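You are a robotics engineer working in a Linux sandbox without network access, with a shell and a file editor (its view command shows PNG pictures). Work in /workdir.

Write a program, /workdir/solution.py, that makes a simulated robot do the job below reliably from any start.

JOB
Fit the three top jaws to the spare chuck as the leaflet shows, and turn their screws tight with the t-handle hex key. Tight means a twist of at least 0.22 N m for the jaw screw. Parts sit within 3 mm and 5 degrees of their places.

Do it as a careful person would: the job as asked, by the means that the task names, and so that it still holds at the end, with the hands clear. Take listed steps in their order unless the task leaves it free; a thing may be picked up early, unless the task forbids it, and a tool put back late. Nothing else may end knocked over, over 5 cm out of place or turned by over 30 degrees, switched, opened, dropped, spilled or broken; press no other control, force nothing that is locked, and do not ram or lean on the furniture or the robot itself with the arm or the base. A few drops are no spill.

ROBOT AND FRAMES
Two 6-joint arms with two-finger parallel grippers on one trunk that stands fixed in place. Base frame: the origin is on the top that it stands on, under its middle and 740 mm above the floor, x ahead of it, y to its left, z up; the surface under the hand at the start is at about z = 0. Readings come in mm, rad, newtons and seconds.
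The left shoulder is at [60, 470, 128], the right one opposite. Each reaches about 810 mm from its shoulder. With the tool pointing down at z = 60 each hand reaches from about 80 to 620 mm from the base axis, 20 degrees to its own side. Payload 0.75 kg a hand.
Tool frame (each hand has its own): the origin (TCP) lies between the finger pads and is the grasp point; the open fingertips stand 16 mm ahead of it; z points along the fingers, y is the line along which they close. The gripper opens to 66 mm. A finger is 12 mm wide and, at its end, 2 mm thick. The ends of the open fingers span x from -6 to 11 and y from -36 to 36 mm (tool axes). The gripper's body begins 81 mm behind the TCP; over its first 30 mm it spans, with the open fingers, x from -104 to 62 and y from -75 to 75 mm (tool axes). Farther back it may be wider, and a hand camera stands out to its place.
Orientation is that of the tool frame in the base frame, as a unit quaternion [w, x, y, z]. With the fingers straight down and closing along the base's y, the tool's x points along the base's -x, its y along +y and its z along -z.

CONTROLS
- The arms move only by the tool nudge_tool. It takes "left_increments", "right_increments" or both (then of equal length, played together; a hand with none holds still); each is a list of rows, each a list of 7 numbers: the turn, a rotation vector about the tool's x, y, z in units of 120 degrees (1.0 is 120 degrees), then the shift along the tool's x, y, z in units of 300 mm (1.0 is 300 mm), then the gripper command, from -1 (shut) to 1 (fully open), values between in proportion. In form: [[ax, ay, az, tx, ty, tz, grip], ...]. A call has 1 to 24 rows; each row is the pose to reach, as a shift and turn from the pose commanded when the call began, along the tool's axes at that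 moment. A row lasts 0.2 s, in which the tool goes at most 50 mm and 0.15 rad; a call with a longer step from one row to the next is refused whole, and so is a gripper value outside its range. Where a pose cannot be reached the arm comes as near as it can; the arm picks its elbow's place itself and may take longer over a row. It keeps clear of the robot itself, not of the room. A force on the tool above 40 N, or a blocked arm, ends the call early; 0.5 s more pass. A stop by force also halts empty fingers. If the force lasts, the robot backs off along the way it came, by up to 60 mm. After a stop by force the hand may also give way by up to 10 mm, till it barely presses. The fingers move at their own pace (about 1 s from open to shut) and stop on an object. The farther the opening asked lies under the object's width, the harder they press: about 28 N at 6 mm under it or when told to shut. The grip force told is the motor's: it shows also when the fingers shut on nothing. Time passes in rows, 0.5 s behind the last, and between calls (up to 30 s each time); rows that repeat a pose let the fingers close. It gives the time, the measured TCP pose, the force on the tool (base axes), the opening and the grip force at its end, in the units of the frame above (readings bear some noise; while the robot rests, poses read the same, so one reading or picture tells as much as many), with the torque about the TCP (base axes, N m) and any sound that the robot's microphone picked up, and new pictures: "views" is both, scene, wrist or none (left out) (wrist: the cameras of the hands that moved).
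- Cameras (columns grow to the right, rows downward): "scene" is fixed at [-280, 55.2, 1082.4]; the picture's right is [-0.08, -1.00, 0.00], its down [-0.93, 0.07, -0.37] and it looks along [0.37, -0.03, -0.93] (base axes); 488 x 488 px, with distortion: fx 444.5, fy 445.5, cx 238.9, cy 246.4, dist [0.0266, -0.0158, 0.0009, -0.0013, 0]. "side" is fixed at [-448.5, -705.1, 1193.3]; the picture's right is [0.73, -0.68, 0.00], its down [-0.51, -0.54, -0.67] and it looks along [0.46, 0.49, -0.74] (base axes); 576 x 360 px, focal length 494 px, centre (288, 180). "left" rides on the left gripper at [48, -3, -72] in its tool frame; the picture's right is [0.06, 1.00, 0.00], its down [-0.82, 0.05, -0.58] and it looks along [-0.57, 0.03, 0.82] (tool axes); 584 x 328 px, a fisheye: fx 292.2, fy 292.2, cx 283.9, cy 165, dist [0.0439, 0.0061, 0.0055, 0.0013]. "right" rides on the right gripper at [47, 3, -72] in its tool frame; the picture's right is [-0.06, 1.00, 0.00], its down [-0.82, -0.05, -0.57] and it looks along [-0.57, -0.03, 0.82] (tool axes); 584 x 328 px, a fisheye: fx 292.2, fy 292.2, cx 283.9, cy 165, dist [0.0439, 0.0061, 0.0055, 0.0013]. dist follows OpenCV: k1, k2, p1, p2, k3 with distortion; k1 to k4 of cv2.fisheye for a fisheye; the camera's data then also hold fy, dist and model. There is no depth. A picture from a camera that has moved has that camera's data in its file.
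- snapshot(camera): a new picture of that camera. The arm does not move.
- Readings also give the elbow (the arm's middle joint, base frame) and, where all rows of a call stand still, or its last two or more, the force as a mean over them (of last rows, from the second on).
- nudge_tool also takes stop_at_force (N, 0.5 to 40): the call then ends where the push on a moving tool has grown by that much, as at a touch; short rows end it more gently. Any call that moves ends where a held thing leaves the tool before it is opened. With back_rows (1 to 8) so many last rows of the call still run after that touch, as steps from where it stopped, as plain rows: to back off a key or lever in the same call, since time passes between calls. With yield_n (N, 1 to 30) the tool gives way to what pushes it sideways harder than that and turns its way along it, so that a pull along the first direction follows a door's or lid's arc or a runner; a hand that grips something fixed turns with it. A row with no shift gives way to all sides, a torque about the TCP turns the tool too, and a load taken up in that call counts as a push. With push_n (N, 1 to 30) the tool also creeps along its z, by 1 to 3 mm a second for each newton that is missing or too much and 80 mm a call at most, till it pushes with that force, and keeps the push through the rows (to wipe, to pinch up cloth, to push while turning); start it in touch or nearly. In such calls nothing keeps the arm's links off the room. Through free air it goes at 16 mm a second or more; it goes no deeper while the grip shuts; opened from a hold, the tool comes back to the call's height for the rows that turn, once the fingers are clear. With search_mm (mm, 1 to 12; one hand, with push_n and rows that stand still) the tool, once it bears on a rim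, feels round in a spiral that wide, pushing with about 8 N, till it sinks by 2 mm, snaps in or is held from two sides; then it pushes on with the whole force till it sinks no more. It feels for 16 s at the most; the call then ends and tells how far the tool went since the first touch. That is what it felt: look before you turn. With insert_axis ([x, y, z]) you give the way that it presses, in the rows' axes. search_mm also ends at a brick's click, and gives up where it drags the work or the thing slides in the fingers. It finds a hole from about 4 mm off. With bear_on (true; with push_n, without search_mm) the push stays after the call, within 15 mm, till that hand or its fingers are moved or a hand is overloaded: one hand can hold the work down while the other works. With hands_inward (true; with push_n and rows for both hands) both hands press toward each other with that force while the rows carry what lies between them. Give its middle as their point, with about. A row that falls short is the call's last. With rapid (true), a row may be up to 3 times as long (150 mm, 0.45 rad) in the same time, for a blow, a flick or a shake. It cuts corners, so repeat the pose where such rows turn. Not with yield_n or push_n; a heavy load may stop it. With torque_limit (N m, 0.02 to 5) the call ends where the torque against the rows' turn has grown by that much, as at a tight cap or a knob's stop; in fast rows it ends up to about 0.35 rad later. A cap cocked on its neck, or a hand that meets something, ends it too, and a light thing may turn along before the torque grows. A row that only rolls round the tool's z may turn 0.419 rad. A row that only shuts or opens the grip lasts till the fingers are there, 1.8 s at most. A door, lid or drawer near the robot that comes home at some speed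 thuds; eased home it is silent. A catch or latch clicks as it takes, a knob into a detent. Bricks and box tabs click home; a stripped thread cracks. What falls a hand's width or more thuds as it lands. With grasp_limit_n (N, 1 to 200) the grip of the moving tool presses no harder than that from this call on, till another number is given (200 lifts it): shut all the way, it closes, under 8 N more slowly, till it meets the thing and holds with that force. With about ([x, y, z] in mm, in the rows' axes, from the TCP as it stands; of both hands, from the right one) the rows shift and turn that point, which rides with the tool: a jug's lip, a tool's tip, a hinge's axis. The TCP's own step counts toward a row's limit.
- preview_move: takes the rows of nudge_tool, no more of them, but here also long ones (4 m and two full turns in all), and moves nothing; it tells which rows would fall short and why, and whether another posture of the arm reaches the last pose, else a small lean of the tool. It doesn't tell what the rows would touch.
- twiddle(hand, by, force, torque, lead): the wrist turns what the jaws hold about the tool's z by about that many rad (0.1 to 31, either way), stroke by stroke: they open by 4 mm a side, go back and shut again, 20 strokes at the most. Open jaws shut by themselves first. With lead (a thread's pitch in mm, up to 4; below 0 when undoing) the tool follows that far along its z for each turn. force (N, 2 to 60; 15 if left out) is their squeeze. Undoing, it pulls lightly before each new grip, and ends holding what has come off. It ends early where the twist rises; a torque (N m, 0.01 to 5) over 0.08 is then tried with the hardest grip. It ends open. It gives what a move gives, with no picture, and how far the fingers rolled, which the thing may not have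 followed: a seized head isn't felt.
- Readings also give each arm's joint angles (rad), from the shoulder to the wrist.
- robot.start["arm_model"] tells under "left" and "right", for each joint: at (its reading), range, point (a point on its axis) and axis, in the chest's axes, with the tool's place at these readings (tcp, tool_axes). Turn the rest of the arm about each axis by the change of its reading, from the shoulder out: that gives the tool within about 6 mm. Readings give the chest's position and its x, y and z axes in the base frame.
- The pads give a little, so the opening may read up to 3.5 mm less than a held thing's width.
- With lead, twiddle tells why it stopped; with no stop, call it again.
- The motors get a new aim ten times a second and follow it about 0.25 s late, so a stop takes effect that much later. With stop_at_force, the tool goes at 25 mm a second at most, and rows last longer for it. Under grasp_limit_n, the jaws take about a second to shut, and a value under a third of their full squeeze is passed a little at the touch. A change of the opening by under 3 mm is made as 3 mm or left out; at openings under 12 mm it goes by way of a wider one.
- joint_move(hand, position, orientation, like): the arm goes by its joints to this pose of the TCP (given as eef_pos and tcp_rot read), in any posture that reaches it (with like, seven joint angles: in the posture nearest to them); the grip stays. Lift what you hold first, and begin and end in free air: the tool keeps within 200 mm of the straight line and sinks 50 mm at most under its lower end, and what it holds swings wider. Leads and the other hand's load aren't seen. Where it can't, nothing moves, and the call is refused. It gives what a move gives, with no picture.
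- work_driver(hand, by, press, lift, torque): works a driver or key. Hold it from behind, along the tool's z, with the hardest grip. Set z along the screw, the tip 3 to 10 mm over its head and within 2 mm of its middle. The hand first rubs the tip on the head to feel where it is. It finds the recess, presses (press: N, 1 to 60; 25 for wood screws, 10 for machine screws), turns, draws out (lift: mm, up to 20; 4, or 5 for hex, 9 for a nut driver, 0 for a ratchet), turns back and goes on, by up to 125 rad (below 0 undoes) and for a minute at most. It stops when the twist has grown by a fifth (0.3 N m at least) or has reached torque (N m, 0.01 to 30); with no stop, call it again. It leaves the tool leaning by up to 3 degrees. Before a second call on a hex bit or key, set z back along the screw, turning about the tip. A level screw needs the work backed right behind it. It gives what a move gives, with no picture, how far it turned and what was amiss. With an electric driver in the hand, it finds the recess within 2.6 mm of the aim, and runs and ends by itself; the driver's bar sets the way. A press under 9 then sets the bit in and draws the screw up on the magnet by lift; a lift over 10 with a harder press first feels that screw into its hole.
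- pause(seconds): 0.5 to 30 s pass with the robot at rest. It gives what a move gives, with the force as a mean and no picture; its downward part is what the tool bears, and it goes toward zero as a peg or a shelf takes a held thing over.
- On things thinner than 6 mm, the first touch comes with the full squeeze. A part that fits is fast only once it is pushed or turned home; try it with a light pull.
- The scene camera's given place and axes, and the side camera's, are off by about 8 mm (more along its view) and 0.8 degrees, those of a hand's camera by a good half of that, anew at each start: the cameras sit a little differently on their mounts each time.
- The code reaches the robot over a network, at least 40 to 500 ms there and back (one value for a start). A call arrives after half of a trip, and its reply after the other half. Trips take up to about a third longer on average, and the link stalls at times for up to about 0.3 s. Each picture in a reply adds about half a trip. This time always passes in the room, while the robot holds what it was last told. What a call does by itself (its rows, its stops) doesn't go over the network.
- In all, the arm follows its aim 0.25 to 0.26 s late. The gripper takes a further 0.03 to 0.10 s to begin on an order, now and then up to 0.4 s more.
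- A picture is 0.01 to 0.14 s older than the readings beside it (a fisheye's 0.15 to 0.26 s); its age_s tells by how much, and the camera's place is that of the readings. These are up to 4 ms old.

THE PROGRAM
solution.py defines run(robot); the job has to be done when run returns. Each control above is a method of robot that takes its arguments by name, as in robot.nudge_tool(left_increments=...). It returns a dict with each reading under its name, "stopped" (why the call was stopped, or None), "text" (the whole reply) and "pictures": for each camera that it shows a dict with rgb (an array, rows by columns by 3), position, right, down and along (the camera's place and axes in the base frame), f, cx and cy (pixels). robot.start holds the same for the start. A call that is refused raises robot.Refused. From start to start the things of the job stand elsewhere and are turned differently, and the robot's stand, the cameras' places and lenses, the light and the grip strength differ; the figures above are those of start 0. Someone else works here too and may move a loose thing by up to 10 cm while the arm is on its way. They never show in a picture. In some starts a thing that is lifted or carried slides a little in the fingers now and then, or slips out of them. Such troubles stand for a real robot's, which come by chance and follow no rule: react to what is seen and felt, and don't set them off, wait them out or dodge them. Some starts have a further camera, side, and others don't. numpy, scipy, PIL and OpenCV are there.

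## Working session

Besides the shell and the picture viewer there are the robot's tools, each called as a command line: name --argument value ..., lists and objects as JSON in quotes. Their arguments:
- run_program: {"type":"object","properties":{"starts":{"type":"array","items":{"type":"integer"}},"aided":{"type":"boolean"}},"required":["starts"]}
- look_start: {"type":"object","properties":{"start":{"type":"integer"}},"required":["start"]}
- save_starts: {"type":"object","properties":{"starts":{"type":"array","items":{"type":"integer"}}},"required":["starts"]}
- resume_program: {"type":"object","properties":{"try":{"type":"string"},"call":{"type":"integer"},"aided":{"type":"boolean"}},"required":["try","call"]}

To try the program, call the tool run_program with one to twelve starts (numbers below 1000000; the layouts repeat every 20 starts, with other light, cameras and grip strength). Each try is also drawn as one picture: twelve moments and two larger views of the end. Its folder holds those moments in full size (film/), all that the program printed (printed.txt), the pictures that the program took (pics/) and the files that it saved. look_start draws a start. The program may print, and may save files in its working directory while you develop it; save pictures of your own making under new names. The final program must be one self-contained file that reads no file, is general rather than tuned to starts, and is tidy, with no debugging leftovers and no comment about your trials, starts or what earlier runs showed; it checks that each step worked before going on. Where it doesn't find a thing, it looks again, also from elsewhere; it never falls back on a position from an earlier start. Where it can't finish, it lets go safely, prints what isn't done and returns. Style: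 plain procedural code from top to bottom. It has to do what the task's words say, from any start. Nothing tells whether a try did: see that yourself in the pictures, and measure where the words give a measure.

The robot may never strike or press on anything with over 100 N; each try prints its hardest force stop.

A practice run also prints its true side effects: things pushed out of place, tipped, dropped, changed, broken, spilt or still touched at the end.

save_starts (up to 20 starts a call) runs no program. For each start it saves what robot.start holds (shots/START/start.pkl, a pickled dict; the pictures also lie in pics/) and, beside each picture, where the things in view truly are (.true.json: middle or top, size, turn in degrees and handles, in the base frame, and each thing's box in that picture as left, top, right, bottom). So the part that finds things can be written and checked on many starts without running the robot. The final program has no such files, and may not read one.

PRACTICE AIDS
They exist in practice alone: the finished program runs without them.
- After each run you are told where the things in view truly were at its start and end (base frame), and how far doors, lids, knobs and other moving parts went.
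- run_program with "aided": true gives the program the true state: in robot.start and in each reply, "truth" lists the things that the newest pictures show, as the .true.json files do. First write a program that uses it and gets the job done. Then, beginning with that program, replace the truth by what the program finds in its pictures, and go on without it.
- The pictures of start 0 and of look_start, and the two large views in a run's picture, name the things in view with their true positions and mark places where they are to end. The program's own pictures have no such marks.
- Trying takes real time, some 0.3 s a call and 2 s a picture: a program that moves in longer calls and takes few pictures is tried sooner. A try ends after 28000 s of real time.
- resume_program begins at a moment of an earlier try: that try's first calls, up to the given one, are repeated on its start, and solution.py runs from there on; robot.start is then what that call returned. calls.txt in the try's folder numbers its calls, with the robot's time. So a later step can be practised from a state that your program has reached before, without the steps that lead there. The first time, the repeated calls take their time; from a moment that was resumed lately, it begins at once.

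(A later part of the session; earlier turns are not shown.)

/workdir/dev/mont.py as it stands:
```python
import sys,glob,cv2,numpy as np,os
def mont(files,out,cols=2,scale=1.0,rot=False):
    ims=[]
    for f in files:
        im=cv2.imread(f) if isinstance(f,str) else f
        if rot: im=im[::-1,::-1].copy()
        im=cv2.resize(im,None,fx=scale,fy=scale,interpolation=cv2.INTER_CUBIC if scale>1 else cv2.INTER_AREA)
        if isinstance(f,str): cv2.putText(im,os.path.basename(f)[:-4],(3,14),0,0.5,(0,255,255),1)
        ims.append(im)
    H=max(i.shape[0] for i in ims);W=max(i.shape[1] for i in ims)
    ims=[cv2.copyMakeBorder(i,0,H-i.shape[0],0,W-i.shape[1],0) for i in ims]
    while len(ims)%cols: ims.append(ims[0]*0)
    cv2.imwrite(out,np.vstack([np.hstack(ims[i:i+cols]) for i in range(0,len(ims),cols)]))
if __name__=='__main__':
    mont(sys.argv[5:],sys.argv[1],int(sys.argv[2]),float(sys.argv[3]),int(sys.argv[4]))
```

run_program --starts '[53,55,80,81,82,83,84,85,86,87,88,89]'

```text
start 53: the program ran to its end; ended at 1890 s after 1282 calls; force stops 0; side effects: none; picture: runs/039_start53/film.png
truly, at the start (base frame, mm): t-nut middle [11.0, 183.0, 9.0], turned -21.0 degrees; top jaw middle [221.0, 127.0, 20.0], turned 9.0 degrees; t-nut middle [34.0, 263.0, 9.0], turned 20.0 degrees; top jaw middle [141.0, 221.0, 20.0], turned -35.0 degrees; t-nut middle [73.0, 338.0, 9.0], turned -9.0 degrees; top jaw middle [152.0, 335.0, 20.0], turned -34.0 degrees; jaw screw middle [50.0, -195.0, 21.0], turned -90.0 degrees; jaw screw middle [50.0, -240.0, 21.0], turned -90.0 degrees; jaw screw middle [50.0, -285.0, 21.0], turned -90.0 degrees; t-handle hex key middle [180.0, -250.0, 57.0], turned -90.0 degrees; leaflet middle [447.0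, -61.0, 133.0], turned -91.0 degrees
truly, at the end (base frame, mm): t-nut middle [91.0, 0.0, 72.0], turned 178.0 degrees; top jaw middle [187.0, 47.0, 98.0], turned 60.0 degrees; t-nut middle [194.0, -60.0, 72.0], turned -61.0 degrees; top jaw middle [106.0, 0.0, 98.0], turned 180.0 degrees; t-nut middle [195.0, 60.0, 72.0], turned 60.0 degrees; top jaw middle [187.0, -47.0, 98.0], turned -61.0 degrees; jaw screw middle [91.0, 0.0, 91.0], turned -13.0 degrees; jaw screw middle [194.0, -60.0, 91.0], turned -23.0 degrees; jaw screw middle [195.0, 60.0, 91.0], turned 30.0 degrees; t-handle hex key middle [180.0, -249.0, 57.0], turned -90.0 degrees; leaflet middle [447.0, -61.0, 133.0], turned -91.0 degrees
All three jaws are fitted and tight, and the key is back in its holder.
calls 1282 time 1890 cpu 62

start 55: the program ran to its end; ended at 1427 s after 1054 calls; force stops 0; side effects: none; picture: runs/039_start55/film.png
truly, at the start (base frame, mm): t-nut middle [5.0, 179.0, 9.0], turned -26.0 degrees; top jaw middle [126.0, 142.0, 20.0], turned -1.0 degrees; t-nut middle [57.0, 140.0, 9.0], turned 2.0 degrees; top jaw middle [212.0, 164.0, 20.0], turned 8.0 degrees; t-nut middle [31.0, 259.0, 9.0], turned 40.0 degrees; top jaw middle [196.0, 265.0, 20.0], turned -39.0 degrees; jaw screw middle [50.0, -195.0, 21.0], turned -90.0 degrees; jaw screw middle [50.0, -240.0, 21.0], turned -90.0 degrees; jaw screw middle [50.0, -285.0, 21.0], turned -90.0 degrees; leaflet middle [425.0, 104.0, 133.0], turned -75.0 degrees; t-handle hex key middle [180.0, -250.0, 57.0], turned -90.0 degrees
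truly, at the end (base frame, mm): t-nut middle [90.0, 0.0, 72.0], turned 179.0 degrees; top jaw middle [187.0, -46.0, 98.0], turned -60.0 degrees; t-nut middle [195.0, 60.0, 72.0], turned 58.0 degrees; top jaw middle [186.0, 47.0, 98.0], turned 59.0 degrees; t-nut middle [195.0, -60.0, 72.0], turned -61.0 degrees; top jaw middle [106.0, 0.0, 98.0], turned 180.0 degrees; jaw screw middle [195.0, 60.0, 91.0], turned -26.0 degrees; jaw screw middle [195.0, -60.0, 91.0], turned -17.0 degrees; jaw screw middle [90.0, 0.0, 91.0], turned 4.0 degrees; t-handle hex key middle [180.0, -250.0, 57.0], turned -90.0 degrees; leaflet middle [425.0, 104.0, 133.0], turned -75.0 degrees
All three jaws are fitted and tight, and the key is back in its holder.
calls 1054 time 1427 cpu 45

start 80: the program ran to its end; ended at 1640 s after 1202 calls; force stops 0; side effects: none; picture: runs/039_start80/film.png
truly, at the start (base frame, mm): t-nut middle [34.0, 176.0, 9.0], turned -36.0 degrees; top jaw middle [206.0, 184.0, 20.0], turned -16.0 degrees; t-nut middle [174.0, 255.0, 9.0], turned -34.0 degrees; top jaw middle [112.0, 175.0, 20.0], turned 20.0 degrees; t-nut middle [177.0, 342.0, 9.0], turned -16.0 degrees; top jaw middle [243.0, 339.0, 20.0], turned -35.0 degrees; jaw screw middle [50.0, -195.0, 21.0], turned -90.0 degrees; jaw screw middle [50.0, -240.0, 21.0], turned -90.0 degrees; jaw screw middle [50.0, -285.0, 21.0], turned -90.0 degrees; t-handle hex key middle [180.0, -250.0, 57.0], turned -90.0 degrees
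truly, at the end (base frame, mm): top jaw middle [187.0, -46.0, 98.0], turned -60.0 degrees; t-nut middle [194.0, -60.0, 73.0], turned -61.0 degrees; top jaw middle [186.0, 47.0, 98.0], turned 59.0 degrees; t-nut middle [195.0, 60.0, 73.0], turned -122.0 degrees; top jaw middle [107.0, 0.0, 98.0], turned 179.0 degrees; jaw screw middle [195.0, 60.0, 91.0], turned -100.0 degrees; jaw screw middle [91.0, 0.0, 91.0], turned -15.0 degrees; jaw screw middle [194.0, -60.0, 91.0], turned -109.0 degrees; t-handle hex key middle [180.0, -250.0, 57.0], turned -90.0 degrees; leaflet middle [463.0, -22.0, 133.0], turned -101.0 degrees
All three jaws are fitted and tight, and the key is back in its holder.
calls 1202 time 1640 cpu 49

start 81: the program ran to its end; ended at 1574 s after 1221 calls; force stops 0; side effects: none; picture: runs/039_start81/film.png
truly, at the start (base frame, mm): t-nut middle [140.0, 180.0, 9.0], turned -10.0 degrees; top jaw middle [211.0, 131.0, 20.0], turned 40.0 degrees; t-nut middle [137.0, 237.0, 9.0], turned -30.0 degrees; top jaw middle [259.0, 246.0, 20.0], turned 22.0 degrees; t-nut middle [1.0, 196.0, 9.0], turned 5.0 degrees; top jaw middle [185.0, 309.0, 20.0], turned -3.0 degrees; jaw screw middle [50.0, -195.0, 21.0], turned -90.0 degrees; jaw screw middle [50.0, -240.0, 21.0], turned -90.0 degrees; jaw screw middle [50.0, -285.0, 21.0], turned -90.0 degrees; leaflet middle [388.0, -63.0, 133.0], turned -89.0 degrees; t-handle hex key middle [180.0, -250.0, 57.0], turned -90.0 degrees
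truly, at the end (base frame, mm): t-nut middle [195.0, 60.0, 72.0], turned 59.0 degrees; top jaw middle [187.0, 47.0, 98.0], turned 60.0 degrees; t-nut middle [195.0, -59.0, 72.0], turned -60.0 degrees; top jaw middle [187.0, -46.0, 98.0], turned -60.0 degrees; t-nut middle [91.0, 0.0, 72.0], turned 179.0 degrees; top jaw middle [106.0, 0.0, 98.0], turned 179.0 degrees; jaw screw middle [91.0, 0.0, 91.0], turned -13.0 degrees; jaw screw middle [195.0, -59.0, 91.0], turned -18.0 degrees; jaw screw middle [195.0, 60.0, 91.0], turned 17.0 degrees; t-handle hex key middle [178.0, -251.0, 57.0], turned -90.0 degrees; leaflet middle [388.0, -63.0, 133.0], turned -89.0 degrees
All three jaws are fitted and tight, and the key is back in its holder.
calls 1221 time 1574 cpu 50

start 82: the program ran to its end; ended at 1729 s after 1217 calls; force stops 0; side effects: none; picture: runs/039_start82/film.png
truly, at the start (base frame, mm): t-nut middle [-1.0, 161.0, 9.0], turned -19.0 degrees; top jaw middle [284.0, 209.0, 20.0], turned 35.0 degrees; t-nut middle [60.0, 316.0, 9.0], turned 5.0 degrees; top jaw middle [217.0, 333.0, 20.0], turned 31.0 degrees; t-nut middle [56.0, 275.0, 9.0], turned 28.0 degrees; top jaw middle [207.0, 467.0, 20.0], turned 1.0 degrees; jaw screw middle [50.0, -95.0, 21.0], turned -90.0 degrees; jaw screw middle [50.0, -140.0, 21.0], turned -90.0 degrees; jaw screw middle [50.0, -185.0, 21.0], turned -90.0 degrees; t-handle hex key middle [180.0, -150.0, 57.0], turned -90.0 degrees
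truly, at the end (base frame, mm): t-nut middle [91.0, 100.0, 73.0], turned 178.0 degrees; top jaw middle [187.0, 54.0, 98.0], turned -61.0 degrees; t-nut middle [195.0, 160.0, 72.0], turned 59.0 degrees; top jaw middle [107.0, 100.0, 98.0], turned 179.0 degrees; t-nut middle [195.0, 40.0, 72.0], turned -61.0 degrees; top jaw middle [187.0, 147.0, 98.0], turned 59.0 degrees; jaw screw middle [195.0, 160.0, 91.0], turned -20.0 degrees; jaw screw middle [195.0, 40.0, 91.0], turned -28.0 degrees; jaw screw middle [91.0, 100.0, 91.0], turned -82.0 degrees; t-handle hex key middle [180.0, -150.0, 57.0], turned -91.0 degrees; leaflet middle [465.0, 13.0, 133.0], turned -100.0 degrees
All three jaws are fitted and tight, and the key is back in its holder.
calls 1217 time 1729 cpu 50

start 83: the program ran to its end; ended at 2120 s after 1176 calls; force stops 0; side effects: none; picture: runs/039_start83/film.png
truly, at the start (base frame, mm): t-nut middle [160.0, 207.0, 9.0], turned 13.0 degrees; top jaw middle [229.0, 132.0, 20.0], turned -8.0 degrees; t-nut middle [0.0, 224.0, 9.0], turned -16.0 degrees; top jaw middle [142.0, 150.0, 20.0], turned 10.0 degrees; t-nut middle [36.0, 330.0, 9.0], turned 13.0 degrees; top jaw middle [106.0, 296.0, 20.0], turned -4.0 degrees; jaw screw middle [50.0, -195.0, 21.0], turned -90.0 degrees; jaw screw middle [50.0, -240.0, 21.0], turned -90.0 degrees; jaw screw middle [50.0, -285.0, 21.0], turned -90.0 degrees; t-handle hex key middle [180.0, -250.0, 57.0], turned -90.0 degrees
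truly, at the end (base frame, mm): t-nut middle [195.0, 60.0, 72.0], turned -121.0 degrees; top jaw middle [187.0, 46.0, 98.0], turned 59.0 degrees; t-nut middle [90.0, 0.0, 72.0], turned 179.0 degrees; top jaw middle [106.0, 0.0, 98.0], turned 179.0 degrees; t-nut middle [194.0, -60.0, 72.0], turned -61.0 degrees; top jaw middle [187.0, -47.0, 98.0], turned -60.0 degrees; jaw screw middle [194.0, -60.0, 91.0], turned -22.0 degrees; jaw screw middle [195.0, 60.0, 91.0], turned -15.0 degrees; jaw screw middle [90.0, 0.0, 91.0], turned 5.0 degrees; t-handle hex key middle [180.0, -249.0, 57.0], turned -90.0 degrees; leaflet middle [404.0, 18.0, 133.0], turned -83.0 degrees
All three jaws are fitted and tight, and the key is back in its holder.
calls 1176 time 2120 cpu 43

start 84: the program ran to its end; ended at 1741 s after 1156 calls; force stops 0; side effects: none; picture: runs/039_start84/film.png
truly, at the start (base frame, mm): t-nut middle [128.0, 248.0, 9.0], turned -18.0 degrees; top jaw middle [243.0, 125.0, 20.0], turned -21.0 degrees; t-nut middle [11.0, 133.0, 9.0], turned -11.0 degrees; top jaw middle [208.0, 254.0, 20.0], turned -4.0 degrees; t-nut middle [13.0, 191.0, 9.0], turned -14.0 degrees; top jaw middle [211.0, 198.0, 20.0], turned 13.0 degrees; jaw screw middle [50.0, -195.0, 21.0], turned -90.0 degrees; jaw screw middle [50.0, -240.0, 21.0], turned -90.0 degrees; jaw screw middle [50.0, -285.0, 21.0], turned -90.0 degrees; leaflet middle [441.0, -109.0, 133.0], turned -95.0 degrees; t-handle hex key middle [180.0, -250.0, 57.0], turned -90.0 degrees
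truly, at the end (base frame, mm): t-nut middle [195.0, 60.0, 73.0], turned -122.0 degrees; top jaw middle [187.0, 47.0, 98.0], turned 60.0 degrees; t-nut middle [195.0, -60.0, 72.0], turned -62.0 degrees; top jaw middle [187.0, -46.0, 98.0], turned -61.0 degrees; t-nut middle [90.0, 0.0, 72.0], turned 178.0 degrees; top jaw middle [106.0, 0.0, 98.0], turned 179.0 degrees; jaw screw middle [195.0, 60.0, 91.0], turned -93.0 degrees; jaw screw middle [195.0, -60.0, 91.0], turned -19.0 degrees; jaw screw middle [90.0, 0.0, 91.0], turned -15.0 degrees; t-handle hex key middle [180.0, -248.0, 57.0], turned -90.0 degrees; leaflet middle [441.0, -109.0, 133.0], turned -95.0 degrees
All three jaws are fitted and tight, and the key is back in its holder.
calls 1156 time 1741 cpu 50

start 85: the program ran to its end; ended at 1860 s after 1281 calls; force stops 0; side effects: none; picture: runs/039_start85/film.png
truly, at the start (base frame, mm): t-nut middle [85.0, 201.0, 9.0], turned 8.0 degrees; top jaw middle [178.0, 188.0, 20.0], turned 0.0 degrees; t-nut middle [61.0, 160.0, 9.0], turned -19.0 degrees; top jaw middle [159.0, 254.0, 20.0], turned -6.0 degrees; t-nut middle [-2.0, 218.0, 9.0], turned -21.0 degrees; top jaw middle [135.0, 339.0, 20.0], turned -22.0 degrees; jaw screw middle [50.0, -195.0, 21.0], turned -90.0 degrees; jaw screw middle [50.0, -240.0, 21.0], turned -90.0 degrees; jaw screw middle [50.0, -285.0, 21.0], turned -90.0 degrees; leaflet middle [380.0, 64.0, 133.0], turned -81.0 degrees; t-handle hex key middle [180.0, -250.0, 57.0], turned -90.0 degrees
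truly, at the end (base frame, mm): t-nut middle [195.0, 59.0, 72.0], turned -120.0 degrees; top jaw middle [187.0, -47.0, 98.0], turned -60.0 degrees; t-nut middle [195.0, -60.0, 72.0], turned -61.0 degrees; top jaw middle [106.0, 0.0, 98.0], turned 179.0 degrees; t-nut middle [91.0, 0.0, 72.0], turned 178.0 degrees; top jaw middle [187.0, 47.0, 98.0], turned 60.0 degrees; jaw screw middle [91.0, 0.0, 91.0], turned -13.0 degrees; jaw screw middle [195.0, -60.0, 91.0], turned 4.0 degrees; jaw screw middle [195.0, 59.0, 91.0], turned 27.0 degrees; t-handle hex key middle [181.0, -250.0, 57.0], turned -90.0 degrees; leaflet middle [380.0, 64.0, 133.0], turned -81.0 degrees
All three jaws are fitted and tight, and the key is back in its holder.
calls 1281 time 1860 cpu 60

start 86: the program ran to its end; ended at 1216 s after 839 calls; force stops 0; side effects: none; picture: runs/039_start86/film.png
truly, at the start (base frame, mm): t-nut middle [101.0, 152.0, 9.0], turned -14.0 degrees; top jaw middle [221.0, 207.0, 20.0], turned 5.0 degrees; t-nut middle [6.0, 123.0, 9.0], turned 33.0 degrees; top jaw middle [104.0, 213.0, 20.0], turned -3.0 degrees; t-nut middle [31.0, 288.0, 9.0], turned 29.0 degrees; top jaw middle [150.0, 297.0, 20.0], turned 31.0 degrees; jaw screw middle [50.0, -195.0, 21.0], turned -90.0 degrees; jaw screw middle [50.0, -240.0, 21.0], turned -90.0 degrees; jaw screw middle [50.0, -285.0, 21.0], turned -90.0 degrees; leaflet middle [393.0, -113.0, 133.0], turned -91.0 degrees; t-handle hex key middle [180.0, -250.0, 57.0], turned -90.0 degrees
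truly, at the end (base frame, mm): t-nut middle [194.0, 60.0, 72.0], turned -120.0 degrees; top jaw middle [107.0, 0.0, 98.0], turned 180.0 degrees; t-nut middle [195.0, -60.0, 72.0], turned 119.0 degrees; top jaw middle [186.0, 47.0, 98.0], turned 60.0 degrees; t-nut middle [91.0, 0.0, 72.0], turned 180.0 degrees; top jaw middle [187.0, -46.0, 98.0], turned -60.0 degrees; jaw screw middle [91.0, 0.0, 95.0], turned -24.0 degrees; jaw screw middle [194.0, 60.0, 95.0], turned -42.0 degrees; jaw screw middle [195.0, -60.0, 93.0], turned 163.0 degrees; t-handle hex key middle [239.0, -369.0, 9.0], turned 78.0 degrees; leaflet middle [393.0, -113.0, 133.0], turned -91.0 degrees
Stopped: a screw did not get tight.
T-nuts not in their slots: 0
jaws not set: 0
screws not put in: 0
screws not tight: 3
calls 839 time 1216 cpu 37

start 87: the program ran to its end; ended at 1711 s after 1199 calls; force stops 0; side effects: none; picture: runs/039_start87/film.png
truly, at the start (base frame, mm): t-nut middle [52.0, 157.0, 9.0], turned -2.0 degrees; top jaw middle [286.0, 192.0, 20.0], turned -22.0 degrees; t-nut middle [176.0, 180.0, 9.0], turned 21.0 degrees; top jaw middle [269.0, 258.0, 20.0], turned -15.0 degrees; t-nut middle [79.0, 340.0, 9.0], turned -22.0 degrees; top jaw middle [131.0, 262.0, 20.0], turned 32.0 degrees; jaw screw middle [50.0, -195.0, 21.0], turned -90.0 degrees; jaw screw middle [50.0, -240.0, 21.0], turned -90.0 degrees; jaw screw middle [50.0, -285.0, 21.0], turned -90.0 degrees; leaflet middle [456.0, -94.0, 133.0], turned -90.0 degrees; t-handle hex key middle [180.0, -250.0, 57.0], turned -90.0 degrees
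truly, at the end (base frame, mm): t-nut middle [90.0, 0.0, 72.0], turned -180.0 degrees; top jaw middle [187.0, -46.0, 98.0], turned -60.0 degrees; t-nut middle [195.0, -60.0, 72.0], turned 119.0 degrees; top jaw middle [187.0, 47.0, 98.0], turned 60.0 degrees; t-nut middle [195.0, 60.0, 72.0], turned -119.0 degrees; top jaw middle [106.0, 1.0, 98.0], turned -180.0 degrees; jaw screw middle [195.0, 60.0, 95.0], turned -46.0 degrees; jaw screw middle [90.0, 0.0, 94.0], turned 88.0 degrees; jaw screw middle [195.0, -60.0, 91.0], turned -19.0 degrees; t-handle hex key middle [181.0, -251.0, 57.0], turned -90.0 degrees; leaflet middle [456.0, -94.0, 133.0], turned -90.0 degrees
Stopped: a screw did not get tight.
T-nuts not in their slots: 0
jaws not set: 0
screws not put in: 0
screws not tight: 2
calls 1199 time 1711 cpu 55

start 88: the program ran to its end; ended at 1622 s after 1143 calls; force stops 0; side effects: none; picture: runs/039_start88/film.png
truly, at the start (base frame, mm): t-nut middle [15.0, 172.0, 9.0], turned 12.0 degrees; top jaw middle [185.0, 137.0, 20.0], turned 33.0 degrees; t-nut middle [4.0, 232.0, 9.0], turned -18.0 degrees; top jaw middle [177.0, 238.0, 20.0], turned -30.0 degrees; t-nut middle [55.0, 306.0, 9.0], turned -3.0 degrees; top jaw middle [248.0, 365.0, 20.0], turned -26.0 degrees; jaw screw middle [50.0, -195.0, 21.0], turned -90.0 degrees; jaw screw middle [50.0, -240.0, 21.0], turned -90.0 degrees; jaw screw middle [50.0, -285.0, 21.0], turned -90.0 degrees; t-handle hex key middle [180.0, -250.0, 57.0], turned -90.0 degrees
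truly, at the end (base frame, mm): t-nut middle [91.0, 0.0, 72.0], turned 179.0 degrees; top jaw middle [187.0, 47.0, 98.0], turned 59.0 degrees; t-nut middle [195.0, -60.0, 72.0], turned -62.0 degrees; top jaw middle [187.0, -47.0, 98.0], turned -61.0 degrees; t-nut middle [195.0, 60.0, 72.0], turned 60.0 degrees; top jaw middle [106.0, 0.0, 98.0], turned 179.0 degrees; jaw screw middle [195.0, 60.0, 91.0], turned 12.0 degrees; jaw screw middle [91.0, 0.0, 91.0], turned 7.0 degrees; jaw screw middle [195.0, -60.0, 91.0], turned 29.0 degrees; t-handle hex key middle [181.0, -252.0, 57.0], turned -90.0 degrees; leaflet middle [411.0, 35.0, 133.0], turned -82.0 degrees
All three jaws are fitted and tight, and the key is back in its holder.
calls 1143 time 1622 cpu 50

start 89: the program ran to its end; ended at 2029 s after 1231 calls; force stops 0; side effects: none; picture: runs/039_start89/film.png
truly, at the start (base frame, mm): t-nut middle [21.0, 179.0, 9.0], turned -20.0 degrees; top jaw middle [159.0, 120.0, 20.0], turned 35.0 degrees; t-nut middle [6.0, 247.0, 9.0], turned 11.0 degrees; top jaw middle [169.0, 227.0, 20.0], turned 29.0 degrees; t-nut middle [7.0, 314.0, 9.0], turned -4.0 degrees; top jaw middle [157.0, 342.0, 20.0], turned 14.0 degrees; jaw screw middle [50.0, -195.0, 21.0], turned -90.0 degrees; jaw screw middle [50.0, -240.0, 21.0], turned -90.0 degrees; jaw screw middle [50.0, -285.0, 21.0], turned -90.0 degrees; t-handle hex key middle [180.0, -250.0, 57.0], turned -90.0 degrees; leaflet middle [399.0, 44.0, 133.0], turned -99.0 degrees
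truly, at the end (base frame, mm): t-nut middle [90.0, 0.0, 72.0], turned -1.0 degrees; top jaw middle [187.0, -46.0, 98.0], turned -61.0 degrees; t-nut middle [195.0, -60.0, 72.0], turned -62.0 degrees; top jaw middle [106.0, -1.0, 98.0], turned 179.0 degrees; t-nut middle [195.0, 60.0, 72.0], turned 59.0 degrees; top jaw middle [187.0, 47.0, 98.0], turned 60.0 degrees; jaw screw middle [195.0, -60.0, 91.0], turned -22.0 degrees; jaw screw middle [195.0, 60.0, 91.0], turned 12.0 degrees; jaw screw middle [90.0, 0.0, 91.0], turned -27.0 degrees; t-handle hex key middle [181.0, -249.0, 57.0], turned -90.0 degrees; leaflet middle [399.0, 44.0, 133.0], turned -99.0 degrees
All three jaws are fitted and tight, and the key is back in its holder.
calls 1231 time 2028 cpu 55
```

```bash
cd /workdir; sed -n '/checkpoint screw2/,$p' runs/039_start86/dev.txt | cut -c1-190 | head -120
```

```text
[601 748s] checkpoint screw2
[607 757s] key 0.92 (184.1,-249.5,9.6 yaw 90.5 lean 1.0)
[610 760s] key 0.92 (184.2,-249.9,9.6 yaw 90.5 lean 0.9)
[614 768s] key held 9.4 (-0.2,-0.1,53.5 yaw 179.9 lean 179.8)
[623 784s] arc 75 135
[626 786s]    tip 0.81 (162.6,2.7,78.3 yaw -59.5 lean 0.4)
[626 786s]       miss [ 1.   0.1 -0.5]
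[629 790s]    tip 0.81 (162.4,2.5,78.1 yaw -59.4 lean 0.4)
[629 790s]       miss [-0.9  0.5 -0.5]
[632 795s]    tip 0.77 (162.7,2.6,78.4 yaw -59.3 lean 0.3)
[632 795s]       miss [-1.9  1.3 -1.3]
[635 800s]    tip 0.82 (159.4,1.8,79.3 yaw -59.5 lean 0.7)
[635 800s]       miss [-2.  -1.2 -0.9]
[635 800s] sighted [-0.9 -1.2  0.5  0.8  0.7  0.5] rest [ 0.   0.  -0.  -0.2 -0.   0.4 -0.1 -0.2] load [-1.2 -1.  54. ]
[639 805s] over (-0.0,-0.0,35.1 yaw -128.6 lean 0.3)
[640 806s] down (0.2,1.3,31.2 yaw -128.5 lean 0.5)
[641 810s]     [1.5 1.1] [ 1.7  1.4 26.6] [2.2, 0.0, 4.1] 0.07 9.4 0.4
[642 813s]     [ 2.1 -0.3] [ 1.7 -0.  25.9] [-1.9, -3.6, 3.4] 0.07 9.4 0.2
[643 816s]     [ 0.7 -1.1] [ 2.9 -0.5 24.9] [0.3, -2.5, 3.2] 0.06 9.2 0.5
[644 819s]     [1.4 0.1] [ 0.  -1.5 24.8] [-0.8, -2.5, 3.7] 0.03 9.2 0.2
[649 827s]    tip 0.92 (159.0,1.9,79.8 yaw -59.5 lean 0.8)
[649 827s]       miss [-0.2 -0.7  0.6]
[652 832s]    tip 0.82 (159.0,1.8,79.8 yaw -59.5 lean 0.8)
[652 832s]       miss [ 0.   0.4 -0.4]
[655 836s]    tip 0.89 (159.2,1.7,79.7 yaw -59.6 lean 0.8)
[655 836s]       miss [1.8 1.  1.1]
[658 841s]    tip 0.81 (162.9,2.5,78.3 yaw -59.8 lean 0.5)
[658 841s]       miss [ 1.3 -0.7  0.7]
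[658 841s] sighted [ 1.2  0.5 -0.3 -0.5 -0.4 -0.3] rest [-0.1 -0.1  0.1  0.6  0.1 -0.2  0.  -0.3] load [-0.  -0.4 53.7]
[662 846s] over (0.6,0.3,34.4 yaw -128.4 lean 0.2)
[663 848s] down (1.3,0.9,30.7 yaw -128.3 lean 0.5)
[664 852s]     [1.7 0. ] [ 1.2  0.2 29.3] [0.3, 0.7, 0.8] 0.0 9.2 0.4
[665 855s]     [ 1.3 -0.5] [ 1.2 -0.8 25.6] [-0.6, -2.5, 2.4] 0.03 9.2 0.2
[666 858s]     [ 0.8 -0.9] [ 0.8 -0.4 24.6] [0.0, -2.5, 2.5] 0.01 9.2 0.3
[667 860s]     [ 0.7 -0.3] [-0.5  1.4 23.2] [0.6, 0.6, 10.0] 0.04 9.0 0.7
[672 869s]    tip 0.84 (162.8,2.1,78.3 yaw -59.8 lean 0.4)
[672 869s]       miss [ 0.3 -0.3  0.4]
[675 874s]    tip 0.81 (162.9,2.2,78.7 yaw -59.8 lean 0.4)
[675 874s]       miss [-1.4 -0.1  0.8]
[678 878s]    tip 0.73 (163.0,2.2,78.7 yaw -59.8 lean 0.5)
[678 878s]       miss [-0.6 -0.1  0.4]
[681 883s]    tip 0.9 (158.3,2.4,80.3 yaw -59.5 lean 0.5)
[681 883s]       miss [-0.7 -1.6  1.1]
[681 883s] sighted [-1.2  0.  -0.4  0.2  0.4 -0.3] rest [ 0.  -0.1 -0.1 -0.1 -0.   0.3 -0.  -0.2] load [-1.2 -0.4 53.4]
[685 888s] over (-1.2,-0.0,32.3 yaw -128.5 lean 0.2)
[686 890s] down (-0.5,3.6,29.5 yaw -128.5 lean 0.8)
[687 894s]     [0.6 3.3] [ 0.2  1.9 28.7] [-0.1, 1.1, 9.1] 0.01 9.0 0.3
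[688 897s]     [1.2 0.7] [ 1.   1.2 28.9] [-0.7, 1.0, 6.1] 0.02 9.0 0.3
[689 900s]     [ 0.5 -0.1] [-0.1  0.5 28.6] [-0.7, 3.2, 5.1] 0.01 9.0 0.5
[690 902s]     [-0.9  0.7] [ 0.1 -0.1 28.5] [0.4, 1.5, 1.4] 0.0 9.0 0.5
[695 910s]    tip 0.92 (158.2,1.9,80.0 yaw -59.5 lean 0.7)
[695 910s]       miss [3.9 3.7 0.7]
[698 915s]    tip 0.81 (158.2,1.8,80.0 yaw -59.5 lean 0.7)
[698 915s]       miss [-0.3 -0.9  0.7]
[701 920s]    tip 0.48 (158.4,2.0,80.1 yaw -59.7 lean 0.6)
[705 928s]    tip 0.92 (158.6,2.1,80.1 yaw -59.5 lean 0.8)
[705 928s]       miss [4.3 4.1 0.8]
[708 932s]    tip 0.79 (158.5,2.2,80.0 yaw -59.6 lean 0.7)
[708 932s]       miss [ 0.5 -0.8  1.7]
[711 937s]    tip 0.52 (158.7,2.1,79.9 yaw -59.6 lean 0.7)
[711 937s]       miss [ 2.4  4.  -1.6]
[714 942s]    tip 0.73 (162.6,2.4,78.2 yaw -59.9 lean 0.5)
[714 942s]       miss [-1.1  0.3 -0.1]
[714 942s] sighted [-0.9  4.1 -2.   2.3 -8.6 -2.1] rest [ 0.5 -1.  -0.7 -0.8  0.4  1.3 -0.2  0.4] load [-2.1  3.7 51.3]
[718 947s] over (0.5,0.7,33.0 yaw -128.8 lean 0.4)
[719 949s] down (2.6,4.0,31.6 yaw -128.6 lean 1.4)
[720 953s]     [0.6 6.5] [-4.9 -2.8 29.4] [0.8, -0.1, 9.0] 0.07 8.8 0.6
[721 956s]     [-1.1 -0. ] [-14.4   4.5  29.3] [-6.4, 1.7, 8.1] 0.08 8.8 1.5
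[726 961s]    tip 0.72 (163.0,2.7,78.3 yaw -59.8 lean 0.5)
[726 961s]       miss [ 7.8 -4.4  3.8]
[729 966s]    tip 0.46 (162.7,2.5,78.4 yaw -59.8 lean 0.5)
[734 982s]    tip 0.72 (163.3,2.1,78.7 yaw -59.6 lean 0.5)
[734 982s]       miss [ 8.5 -3.5  3.1]
[737 987s]    tip 0.25 (162.9,2.6,78.5 yaw -59.9 lean 0.5)
[742 1003s]    tip 0.74 (162.9,2.3,78.6 yaw -59.8 lean 0.6)
[742 1003s]       miss [ 8.5 -4.2  4. ]
[745 1008s]    tip 0.35 (162.9,2.3,78.5 yaw -59.8 lean 0.5)
[750 1025s]    tip 0.68 (163.0,2.2,78.5 yaw -59.8 lean 0.5)
[750 1025s]       miss [ 8.4 -3.7  3.4]
[753 1029s]    tip 0.34 (163.0,2.7,78.5 yaw -59.9 lean 0.6)
[758 1046s]    tip 0.69 (163.0,2.5,78.5 yaw -59.9 lean 0.6)
[758 1046s]       miss [ 8.5 -3.9  3.9]
[761 1051s]    tip 0.31 (163.0,2.6,78.4 yaw -59.9 lean 0.5)
[766 1068s]    tip 0.79 (163.1,2.6,78.6 yaw -59.9 lean 0.5)
[766 1068s]       miss [ 8.5 -3.9  3.3]
[769 1072s]    tip 0.39 (163.0,2.6,78.5 yaw -59.8 lean 0.5)
[774 1089s]    tip 0.69 (163.2,2.6,78.6 yaw -59.8 lean 0.5)
[774 1089s]       miss [ 8.4 -4.   3.8]
[777 1094s]    tip 0.36 (163.1,2.6,78.6 yaw -59.8 lean 0.5)
[782 1110s]    tip 0.73 (163.0,2.7,78.7 yaw -59.7 lean 0.5)
[782 1110s]       miss [ 8.6 -3.7  3.4]
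[785 1115s]    tip 0.31 (162.9,2.6,78.6 yaw -59.8 lean 0.5)
[790 1131s]    tip 0.72 (162.9,2.7,78.7 yaw -59.7 lean 0.5)
[790 1131s]       miss [ 8.2 -4.   3.7]
[793 1136s]    tip 0.37 (163.0,2.7,78.7 yaw -59.8 lean 0.5)
[795 1146s] Traceback (most recent call last):
  File "solution.py", line 1821, in run
    tighten_all(robot, world)
    ~~~~~~~~~~~^^^^^^^^^^^^^^
  File "solution.py", line 1781, in tighten_all
    return work_key(robot, world)
  File "solution.py", line 1763, in work_key
    seen = tighten(robot, world, hand, slot)
  File "solution.py", line 1720, in tighten
    raise Failed("a screw did not get tight")
<run_path>.Failed: a screw did not get tight

[807 1165s] arc 75 135
[810 1167s]    tip 0.74 (163.0,2.4,78.5 yaw -59.7 lean 0.5)
[810 1167s]       miss [ 4.1 -3.1  3.9]
[813 1172s]    tip 0.46 (163.0,2.2,78.8 yaw -59.8 lean 0.5)
[816 1177s]    tip 0.73 (163.0,2.3,78.7 yaw -59.8 lean 0.5)
[816 1177s]       miss [ 4.2 -3.2  3.9]
[819 1181s]    tip 0.43 (162.9,2.4,78.6 yaw -59.8 lean 0.5)
[831 1201s] lower (0.0,0.3,16.2 yaw -0.1 lean 0.1) (2.3,-1.0,4.6 yaw 0.2 lean 0.5)
[832 1204s] home (2.1,-0.9,1.8 yaw 0.2 lean 0.3)
```

View /workdir/runs/039_start86/film.png

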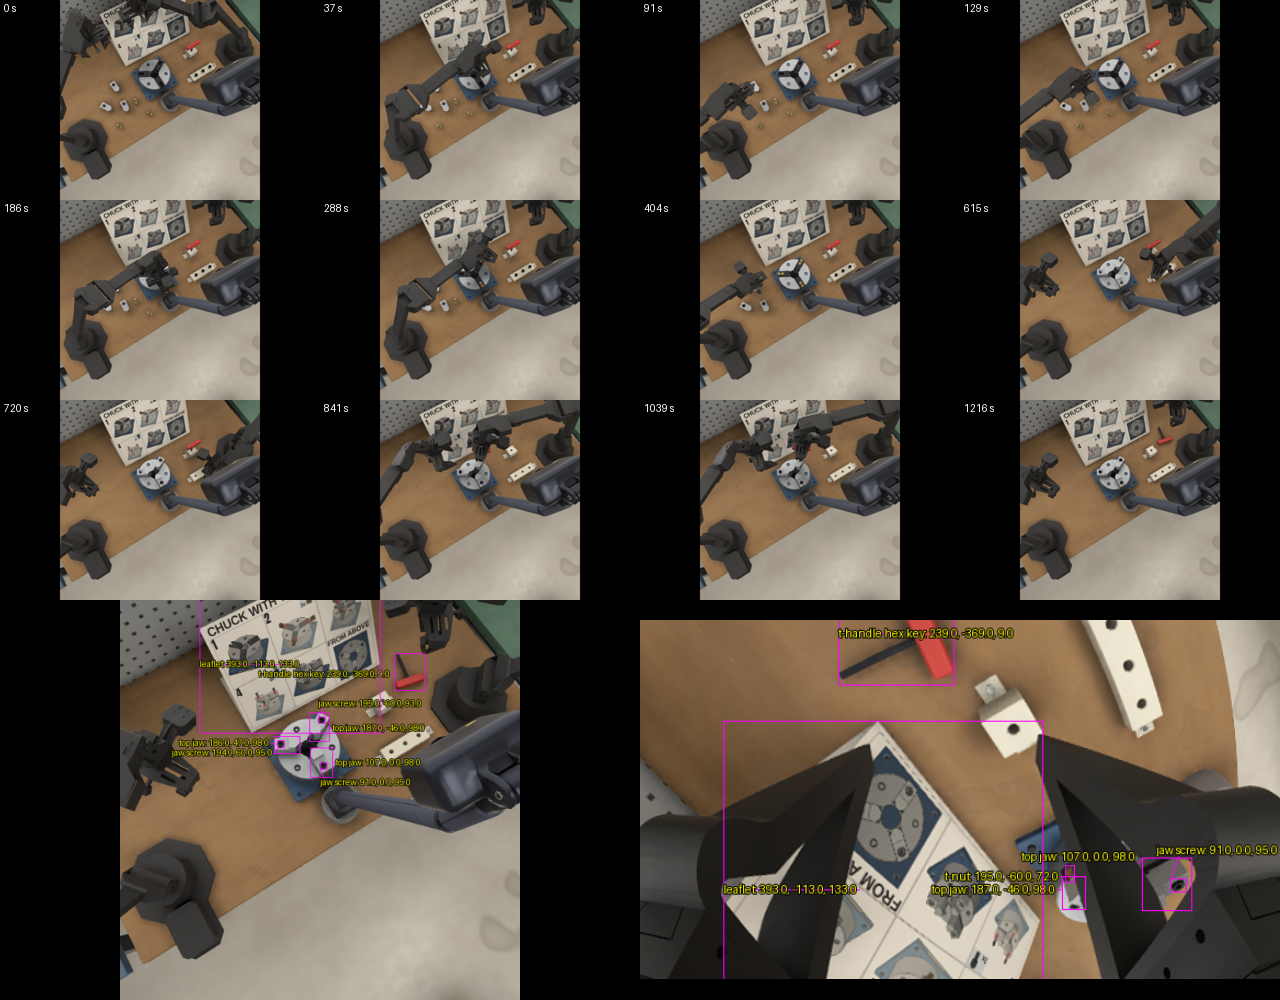

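```bash
cd /workdir; sed -n '/checkpoint tight/,$p' runs/039_start87/dev.txt | grep -vE "  tip |miss " | cut -c1-170 | head -130; cat dev/show.py
```

```text
[954 1244s] checkpoint tight954
[967 1262s] arc 60 120
[979 1277s] sighted [ 0.6  0.9 -2.4 -0.1 -0.4 -2.3] rest [ 0.1 -0.4 -0.2 -0.4  0.1  0.2  0.1  0.4] load [-5.6  0.3 45.6]
[981 1280s] over (0.3,0.5,34.5 yaw -113.7 lean 0.1)
[982 1282s] down (0.4,2.5,31.9 yaw -113.7 lean 0.7)
[983 1286s]     [2.4 7.1] [-4.6  3.9 31.7] [-0.6, 4.3, 5.6] -0.01 7.3 0.6
[997 1306s] sighted [-0.1 -0.5 -0.4 -0.4  0.7 -0.4] rest [ 0.  -0.1 -0.  -0.2 -0.  -0.  -0.   0.3] load [-5.6 -0.2 45.2]
[1000 1310s] over (0.2,-0.3,33.3 yaw -113.7 lean 0.1)
[1001 1312s] down (-0.6,0.9,31.1 yaw -113.6 lean 0.2)
[1002 1316s]     [1.9 5.8] [-0.7  1.5 31.2] [1.0, -5.0, 7.1] 0.05 7.2 0.9
[1003 1318s]     [4.7 1. ] [-0.4  1.6 31.5] [-0.7, -9.9, 0.9] 0.02 7.2 1.9
[1004 1321s]     [-0.1 -2.6] [ 5.2  5.3 31.9] [0.2, 0.6, 6.8] 0.01 7.2 0.1
[1018 1340s] sighted [-0.3  0.3  0.3  0.1  0.1  0.3] rest [ 0.1 -0.2 -0.1 -0.2  0.   0.5 -0.  -0.2] load [-5.9  0.1 45.6]
[1022 1345s] over (0.3,-0.7,31.3 yaw -113.7 lean 0.2)
[1023 1347s] down (0.5,1.5,31.3 yaw -113.8 lean 0.3)
[1024 1350s]     [2.7 6.8] [-1.5  1.4 30.6] [1.3, -4.2, -1.1] 0.05 7.2 1.2
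[1025 1353s]     [4.1 1.4] [-0.8  8.8 31.1] [0.6, 4.4, 6.5] 0.04 7.2 0.4
[1039 1372s] sighted [-0.1 -0.2 -0.1 -0.4 -0.1 -0.1] rest [ 0.2 -0.4 -0.2 -0.5 -0.  -0.  -0.1  0.9] load [-6.  -0.  45.5]
[1043 1377s] over (-0.3,0.6,31.5 yaw -113.7 lean 0.2)
[1044 1379s] down (0.4,3.1,29.4 yaw -113.7 lean 0.7)
[1045 1383s]     [2.9 8.1] [ 3.5  1.4 28.1] [3.4, -3.8, 6.5] 0.12 6.8 1.2
[1046 1386s]     [8.9 1. ] [-3.1  7.8 29.3] [0.4, 1.5, 0.1] 0.01 6.7 0.7
[1076 1446s] sighted [-4.2  1.1 -0.3  0.1 -0.1 -0.5] rest [ 0.4 -1.9 -0.8 -0.8  0.5  1.7  0.   0.9] load [-10.2   1.1  45.2]
[1080 1451s] over (0.7,0.1,30.0 yaw -113.7 lean 0.1)
[1081 1453s] down (1.1,1.1,28.7 yaw -113.7 lean 0.7)
[1082 1457s]     [ 4.2 10.3] [-9.7  5.  25.1] [0.8, 5.7, 5.9] 0.01 6.6 0.3
[1117 1553s] sighted [ 1.4 -1.  -1.4  0.  -0.1 -1.3] rest [ 0.1 -0.4 -0.1 -0.2  0.  -0.  -0.1  0.6] load [-8.8  0.1 43.8]
[1121 1558s] over (-0.7,-0.9,30.9 yaw -113.8 lean 0.2)
[1122 1560s] down (0.5,2.7,29.2 yaw -113.9 lean 0.8)
[1123 1564s]     [ 4.1 10.1] [ 2.7  2.4 28.3] [3.3, -2.7, 3.7] 0.12 5.9 1.4
[1124 1567s]     [10.9  1.8] [-2.9 11.3 26.7] [1.0, 5.2, 7.6] 0.0 5.9 0.8
[1150 1628s] Traceback (most recent call last):
  File "solution.py", line 1821, in run
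    tighten_all(robot, world)
    ~~~~~~~~~~~^^^^^^^^^^^^^^
  File "solution.py", line 1781, in tighten_all
    return work_key(robot, world)
  File "solution.py", line 1763, in work_key
    seen = tighten(robot, world, hand, slot)
  File "solution.py", line 1720, in tighten
    raise Failed("a screw did not get tight")
<run_path>.Failed: a screw did not get tight

[1162 1647s] arc 60 120
[1180 1672s] sighted [-3.3  0.7 -2.  -0.8  0.1 -2. ] rest [ 0.4 -1.8 -0.8 -0.9  0.5  1.4  0.1  1.2] load [-12.1   0.8  41.8]
[1191 1697s] lower (0.3,-0.4,16.9 yaw -0.2 lean 0.2) (0.0,-0.0,1.3 yaw -0.1 lean 0.1)
[1192 1700s] home (1.6,-0.8,5.3 yaw -0.1 lean 0.4)
"""python3 dev/show.py run out cols scale [n ...] : views with overlays (rotated upright)"""
import sys,pickle,cv2,numpy as np,glob
sys.path.insert(0,'dev')
from mont import mont
def overlay(v,s=1,g=.75,best=None,marks=True):
    im=cv2.resize((255*(v['rgb'][:,:,::-1]/255.)**g).astype(np.uint8),None,fx=s,fy=s,interpolation=cv2.INTER_CUBIC)
    for k,(uv,sh,T) in enumerate(v['fits'] if marks else []):
        c=(0,255,0) if sh>.6 else (0,0,255)
        for p in uv: cv2.circle(im,tuple(int(x) for x in np.round(((p+.5)*s-.5)*16)),int(16*max(.6,s*.3)),c,-1,cv2.LINE_AA,4)
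    cv2.putText(im,f"{v['n']} {v['hand']} "+' '.join(f'{f[1]:.2f}' for f in v['fits'][-6:]),(3,14),0,.5,(0,255,255),1)
    return im
if __name__=='__main__':
    from load import load_views; V=load_views(sys.argv[1])
    ns=sys.argv[5:]; marks='raw' not in ns; ns=[n for n in ns if n!='raw']
    def sel(n):
        return not ns or any((int(a.split('-')[0])<=n<=int(a.split('-')[-1])) for a in ns)
    mont([overlay(v,float(sys.argv[4]),marks=marks) for v in V if sel(v['n'])],sys.argv[2],int(sys.argv[3]))
```

```bash
cd /workdir; python3 dev/show.py runs/039_start86 v/a.png 3 0.75 680-738
```

```text
Traceback (most recent call last):
  File "/workdir/dev/show.py", line 13, in <module>
    from load import load_views; V=load_views(sys.argv[1])
                                   ~~~~~~~~~~^^^^^^^^^^^^^
  File "/workdir/dev/load.py", line 3, in load_views
    f=open(glob.glob(f'runs/{run}')[0]+'/views.pkl','rb'); V=[]
           ~~~~~~~~~~~~~~~~~~~~~~~~^^^
IndexError: list index out of range
```

```bash
cd /workdir; python3 dev/show.py 039_start86 v/a.png 3 0.75 680-738; sed -n '/checkpoint screw2/,/checkpoint tight/p' runs/039_start87/dev.txt | grep -vE "  tip |miss " | cut -c1-170 | head -130
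```

```text
[710 832s] checkpoint screw2
[716 840s] key 0.92 (179.1,-250.0,8.4 yaw 90.0 lean 0.7)
[719 843s] key 0.92 (179.2,-250.0,8.6 yaw 90.0 lean 0.5)
[723 851s] key held 9.2 (0.2,0.2,52.9 yaw 179.9 lean 179.8)
[732 866s] arc 60 120
[744 882s] sighted [-1.8  0.   0.7  0.5  1.2  0.7] rest [ 0.   0.2  0.  -0.2 -0.1  0.5 -0.1 -0.4] load [-1.6 -0.  53.7]
[745 884s] over (0.5,0.4,34.5 yaw -127.9 lean 0.2)
[746 885s] down (1.2,1.0,31.6 yaw -128.4 lean 0.4)
[747 889s]     [2.5 1.8] [ 0.9  0.2 27.5] [0.8, -0.3, 4.0] 0.03 9.2 0.0
[748 892s]     [ 2.4 -0.5] [ 0.7  1.  26.1] [0.2, -1.2, 2.4] -0.03 9.1 0.3
[749 895s]     [ 0.6 -0.5] [ 1.7  0.4 24.7] [0.6, 1.1, 11.5] 0.03 9.1 0.2
[750 898s]     [0.3 0.4] [ 0.2 -0.9 23.8] [-0.8, -0.6, 1.9] 0.03 9.0 0.2
[764 919s] sighted [ 0.2 -0.1 -0.4 -0.5 -1.2 -0.4] rest [ 0.1 -0.1 -0.1 -0.2  0.  -0.1 -0.1  0.3] load [-1.5 -0.2 53.3]
[768 924s] over (0.4,0.1,33.8 yaw -128.0 lean 0.2)
[769 926s] down (1.2,3.2,30.6 yaw -128.0 lean 0.5)
[770 929s]     [2.3 3.7] [-1.9  1.3 30.3] [0.3, 0.8, 0.2] 0.0 9.0 0.5
[771 932s]     [-0.3  0.8] [-0.9  1.1 30.2] [-0.8, -2.3, -1.3] -0.04 9.0 0.6
[772 935s]     [-0.8 -0.1] [ 0.4 -0.9 30.1] [0.1, 0.1, -0.4] 0.01 8.9 0.6
[773 938s]     [-0.8 -0.3] [-0.1  0.6 28.8] [1.2, 2.8, 2.7] 0.02 8.9 0.5
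[787 960s] sighted [-1.5  0.1  0.2  0.6  0.5  0.2] rest [ 0.   0.3  0.  -0.4 -0.   0.3 -0.  -0.2] load [-2.9 -0.  53.4]
[790 963s] over (0.4,-0.1,32.3 yaw -127.9 lean 0.1)
[791 965s] down (1.9,1.8,29.5 yaw -127.8 lean 0.4)
[792 969s]     [3.7 3.7] [-0.9  1.1 28.9] [0.3, 0.5, 2.0] 0.03 8.8 0.5
[793 972s]     [1.8 0.3] [-0.8  3.5 28.9] [-0.3, 2.7, 5.0] 0.03 8.8 0.5
[794 974s]     [-1.2  1. ] [ 1.1  1.1 28.8] [-0.6, 2.7, 6.7] 0.02 8.8 0.5
[795 977s]     [-1.6  1.4] [ 1.9 -1.9 28.9] [1.3, 5.1, 6.6] 0.0 8.8 0.2
[809 998s] sighted [-2.8  0.4 -0.3 -0.5  0.7 -0.3] rest [ 0.3 -0.5 -0.4 -1.  -0.1  0.1 -0.1  1.4] load [-5.7  0.4 53.1]
[813 1003s] over (-0.6,0.5,31.5 yaw -127.9 lean 0.1)
[814 1005s] down (0.6,4.4,28.4 yaw -127.8 lean 1.0)
[815 1009s]     [3.6 8.2] [-3.9  3.4 27.9] [0.7, 1.6, 1.0] 0.02 8.7 0.6
[816 1012s]     [1.8 1.9] [-0.2  5.8 25.8] [0.1, 1.6, 3.9] 0.01 8.7 0.8
[817 1014s]     [-0.5  0.9] [ 2.6  5.  25.8] [0.4, 9.7, 1.7] 0.03 8.8 0.7
[818 1017s]     [-2.5  4.1] [ 4.5 -5.9 25.5] [1.9, 6.1, 6.6] -0.01 8.7 0.3
[832 1039s] sighted [-0.4  0.4 -3.6  1.2 -1.3 -3.5] rest [ 0.  -0.  -0.1 -0.1 -0.1  0.6 -0.  -0.7] load [-6.1  0.8 49.6]
[834 1042s] over (0.3,0.7,31.1 yaw -128.4 lean 0.2)
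[835 1043s] down (-0.2,1.1,26.6 yaw -128.1 lean 0.3)
[836 1047s]     [3. 6.] [-0.1  0.4 21.8] [2.7, -4.7, 9.4] 0.07 7.3 0.9
[837 1050s]     [ 5.6 -0.6] [-0.7  0.5 21.7] [-2.9, -10.9, 4.1] 0.04 7.3 2.2
[838 1053s]     [-0.5 -3.9] [-0.6  1.9 21.4] [-4.8, -7.2, 1.7] 0.03 7.3 1.3
[839 1056s]     [-5.8  1.6] [ 0.5  0.7 20.9] [-1.1, 2.0, 12.2] 0.01 7.3 0.5
[853 1077s] sighted [-0.1 -1.4 -1.1 -1.1  1.6 -1.1] rest [ 0.1 -0.4 -0.1 -0.5 -0.1 -0.4 -0.1  1.2] load [-6.2 -0.6 48.5]
[856 1081s] over (0.4,-0.2,30.8 yaw -128.3 lean 0.1)
[857 1083s] down (0.2,1.4,28.8 yaw -128.1 lean 0.2)
[858 1087s]     [4.5 5.6] [-3.9  4.2 29. ] [-0.6, -0.5, -1.1] 0.05 7.3 0.8
[859 1090s]     [1.7 1.9] [ 0.8  9.1 27.4] [0.6, 4.7, 9.0] 0.01 7.3 0.5
[886 1130s] sighted [-0.1 -0.1 -0.  -0.1  0.1 -0. ] rest [ 0.2 -0.5 -0.2 -0.6 -0.1 -0.2 -0.1  1.2] load [-6.3 -0.7 48.5]
[888 1132s] over (0.2,0.3,31.3 yaw -128.3 lean 0.2)
[889 1134s] down (1.1,1.5,29.0 yaw -128.2 lean 0.6)
[890 1138s]     [5.5 5.5] [-3.4  4.3 29.3] [0.0, -1.5, -0.2] -0.02 7.3 0.5
[891 1140s]     [2.  1.5] [ 2.7  7.7 28.8] [1.0, 2.3, 11.1] -0.01 7.3 0.3
[913 1180s] sighted [-0.2  0.7 -0.1  0.7 -0.7 -0.1] rest [ 0.1 -0.5 -0.2 -0.3  0.1  1.1 -0.  -0.3] load [-6.5  0.  48.3]
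[917 1185s] over (0.3,0.4,30.2 yaw -128.3 lean 0.3)
[918 1186s] down (-0.3,0.3,25.1 yaw -128.4 lean 0.3)
[919 1190s]     [3.9 5.1] [ 0.3 -0.2 23.2] [0.9, -7.0, 3.9] 0.08 7.2 1.2
[920 1193s]     [ 6.3 -1.9] [ 0.7  0.1 22.8] [-4.1, -13.8, -2.7] 0.09 7.3 2.3
[921 1196s]     [ 0.1 -4.5] [ 0.5  0.1 22.6] [-4.7, -8.7, 0.6] 0.02 7.3 1.6
[922 1199s]     [-5.   0.8] [ 0.5 -1.8 22. ] [-1.2, -0.4, 6.2] 0.02 7.3 0.6
[936 1220s] sighted [ 0.3 -0.6 -0.4 -1.  -0.1 -0.4] rest [ 0.1 -0.2 -0.1 -0.5 -0.   0.1 -0.   0.5] load [-6.2 -0.6 48. ]
[940 1225s] over (0.5,0.5,30.9 yaw -127.8 lean 0.1)
[941 1226s] down (0.6,0.9,26.0 yaw -128.2 lean 0.4)
[942 1231s]     [4.7 5.1] [ 1.   0.6 22.6] [0.8, -4.4, -3.7] 0.03 7.3 0.9
[943 1234s]     [ 6.  -1.8] [ 1.5 -0.1 22.4] [-0.8, -10.9, 9.7] 0.09 7.3 1.7
[944 1236s]   STOP nudge_tool stopped in row 6 (right hand): the torque grew by the amount asked; the commanded pose is now the measured one
[944 1236s]     [-0.3 -4.6] [ 1.8  0.1 22.2] [-0.5, 0.8, 0.2] 0.03 7.3 1.4
[950 1241s] twists [0.05, 0.36, 0.38, 0.44, 0.47, 0.49] 7.3
[954 1244s] socket [-0.2 -0.5 23.8]
[954 1244s] checkpoint tight954
```

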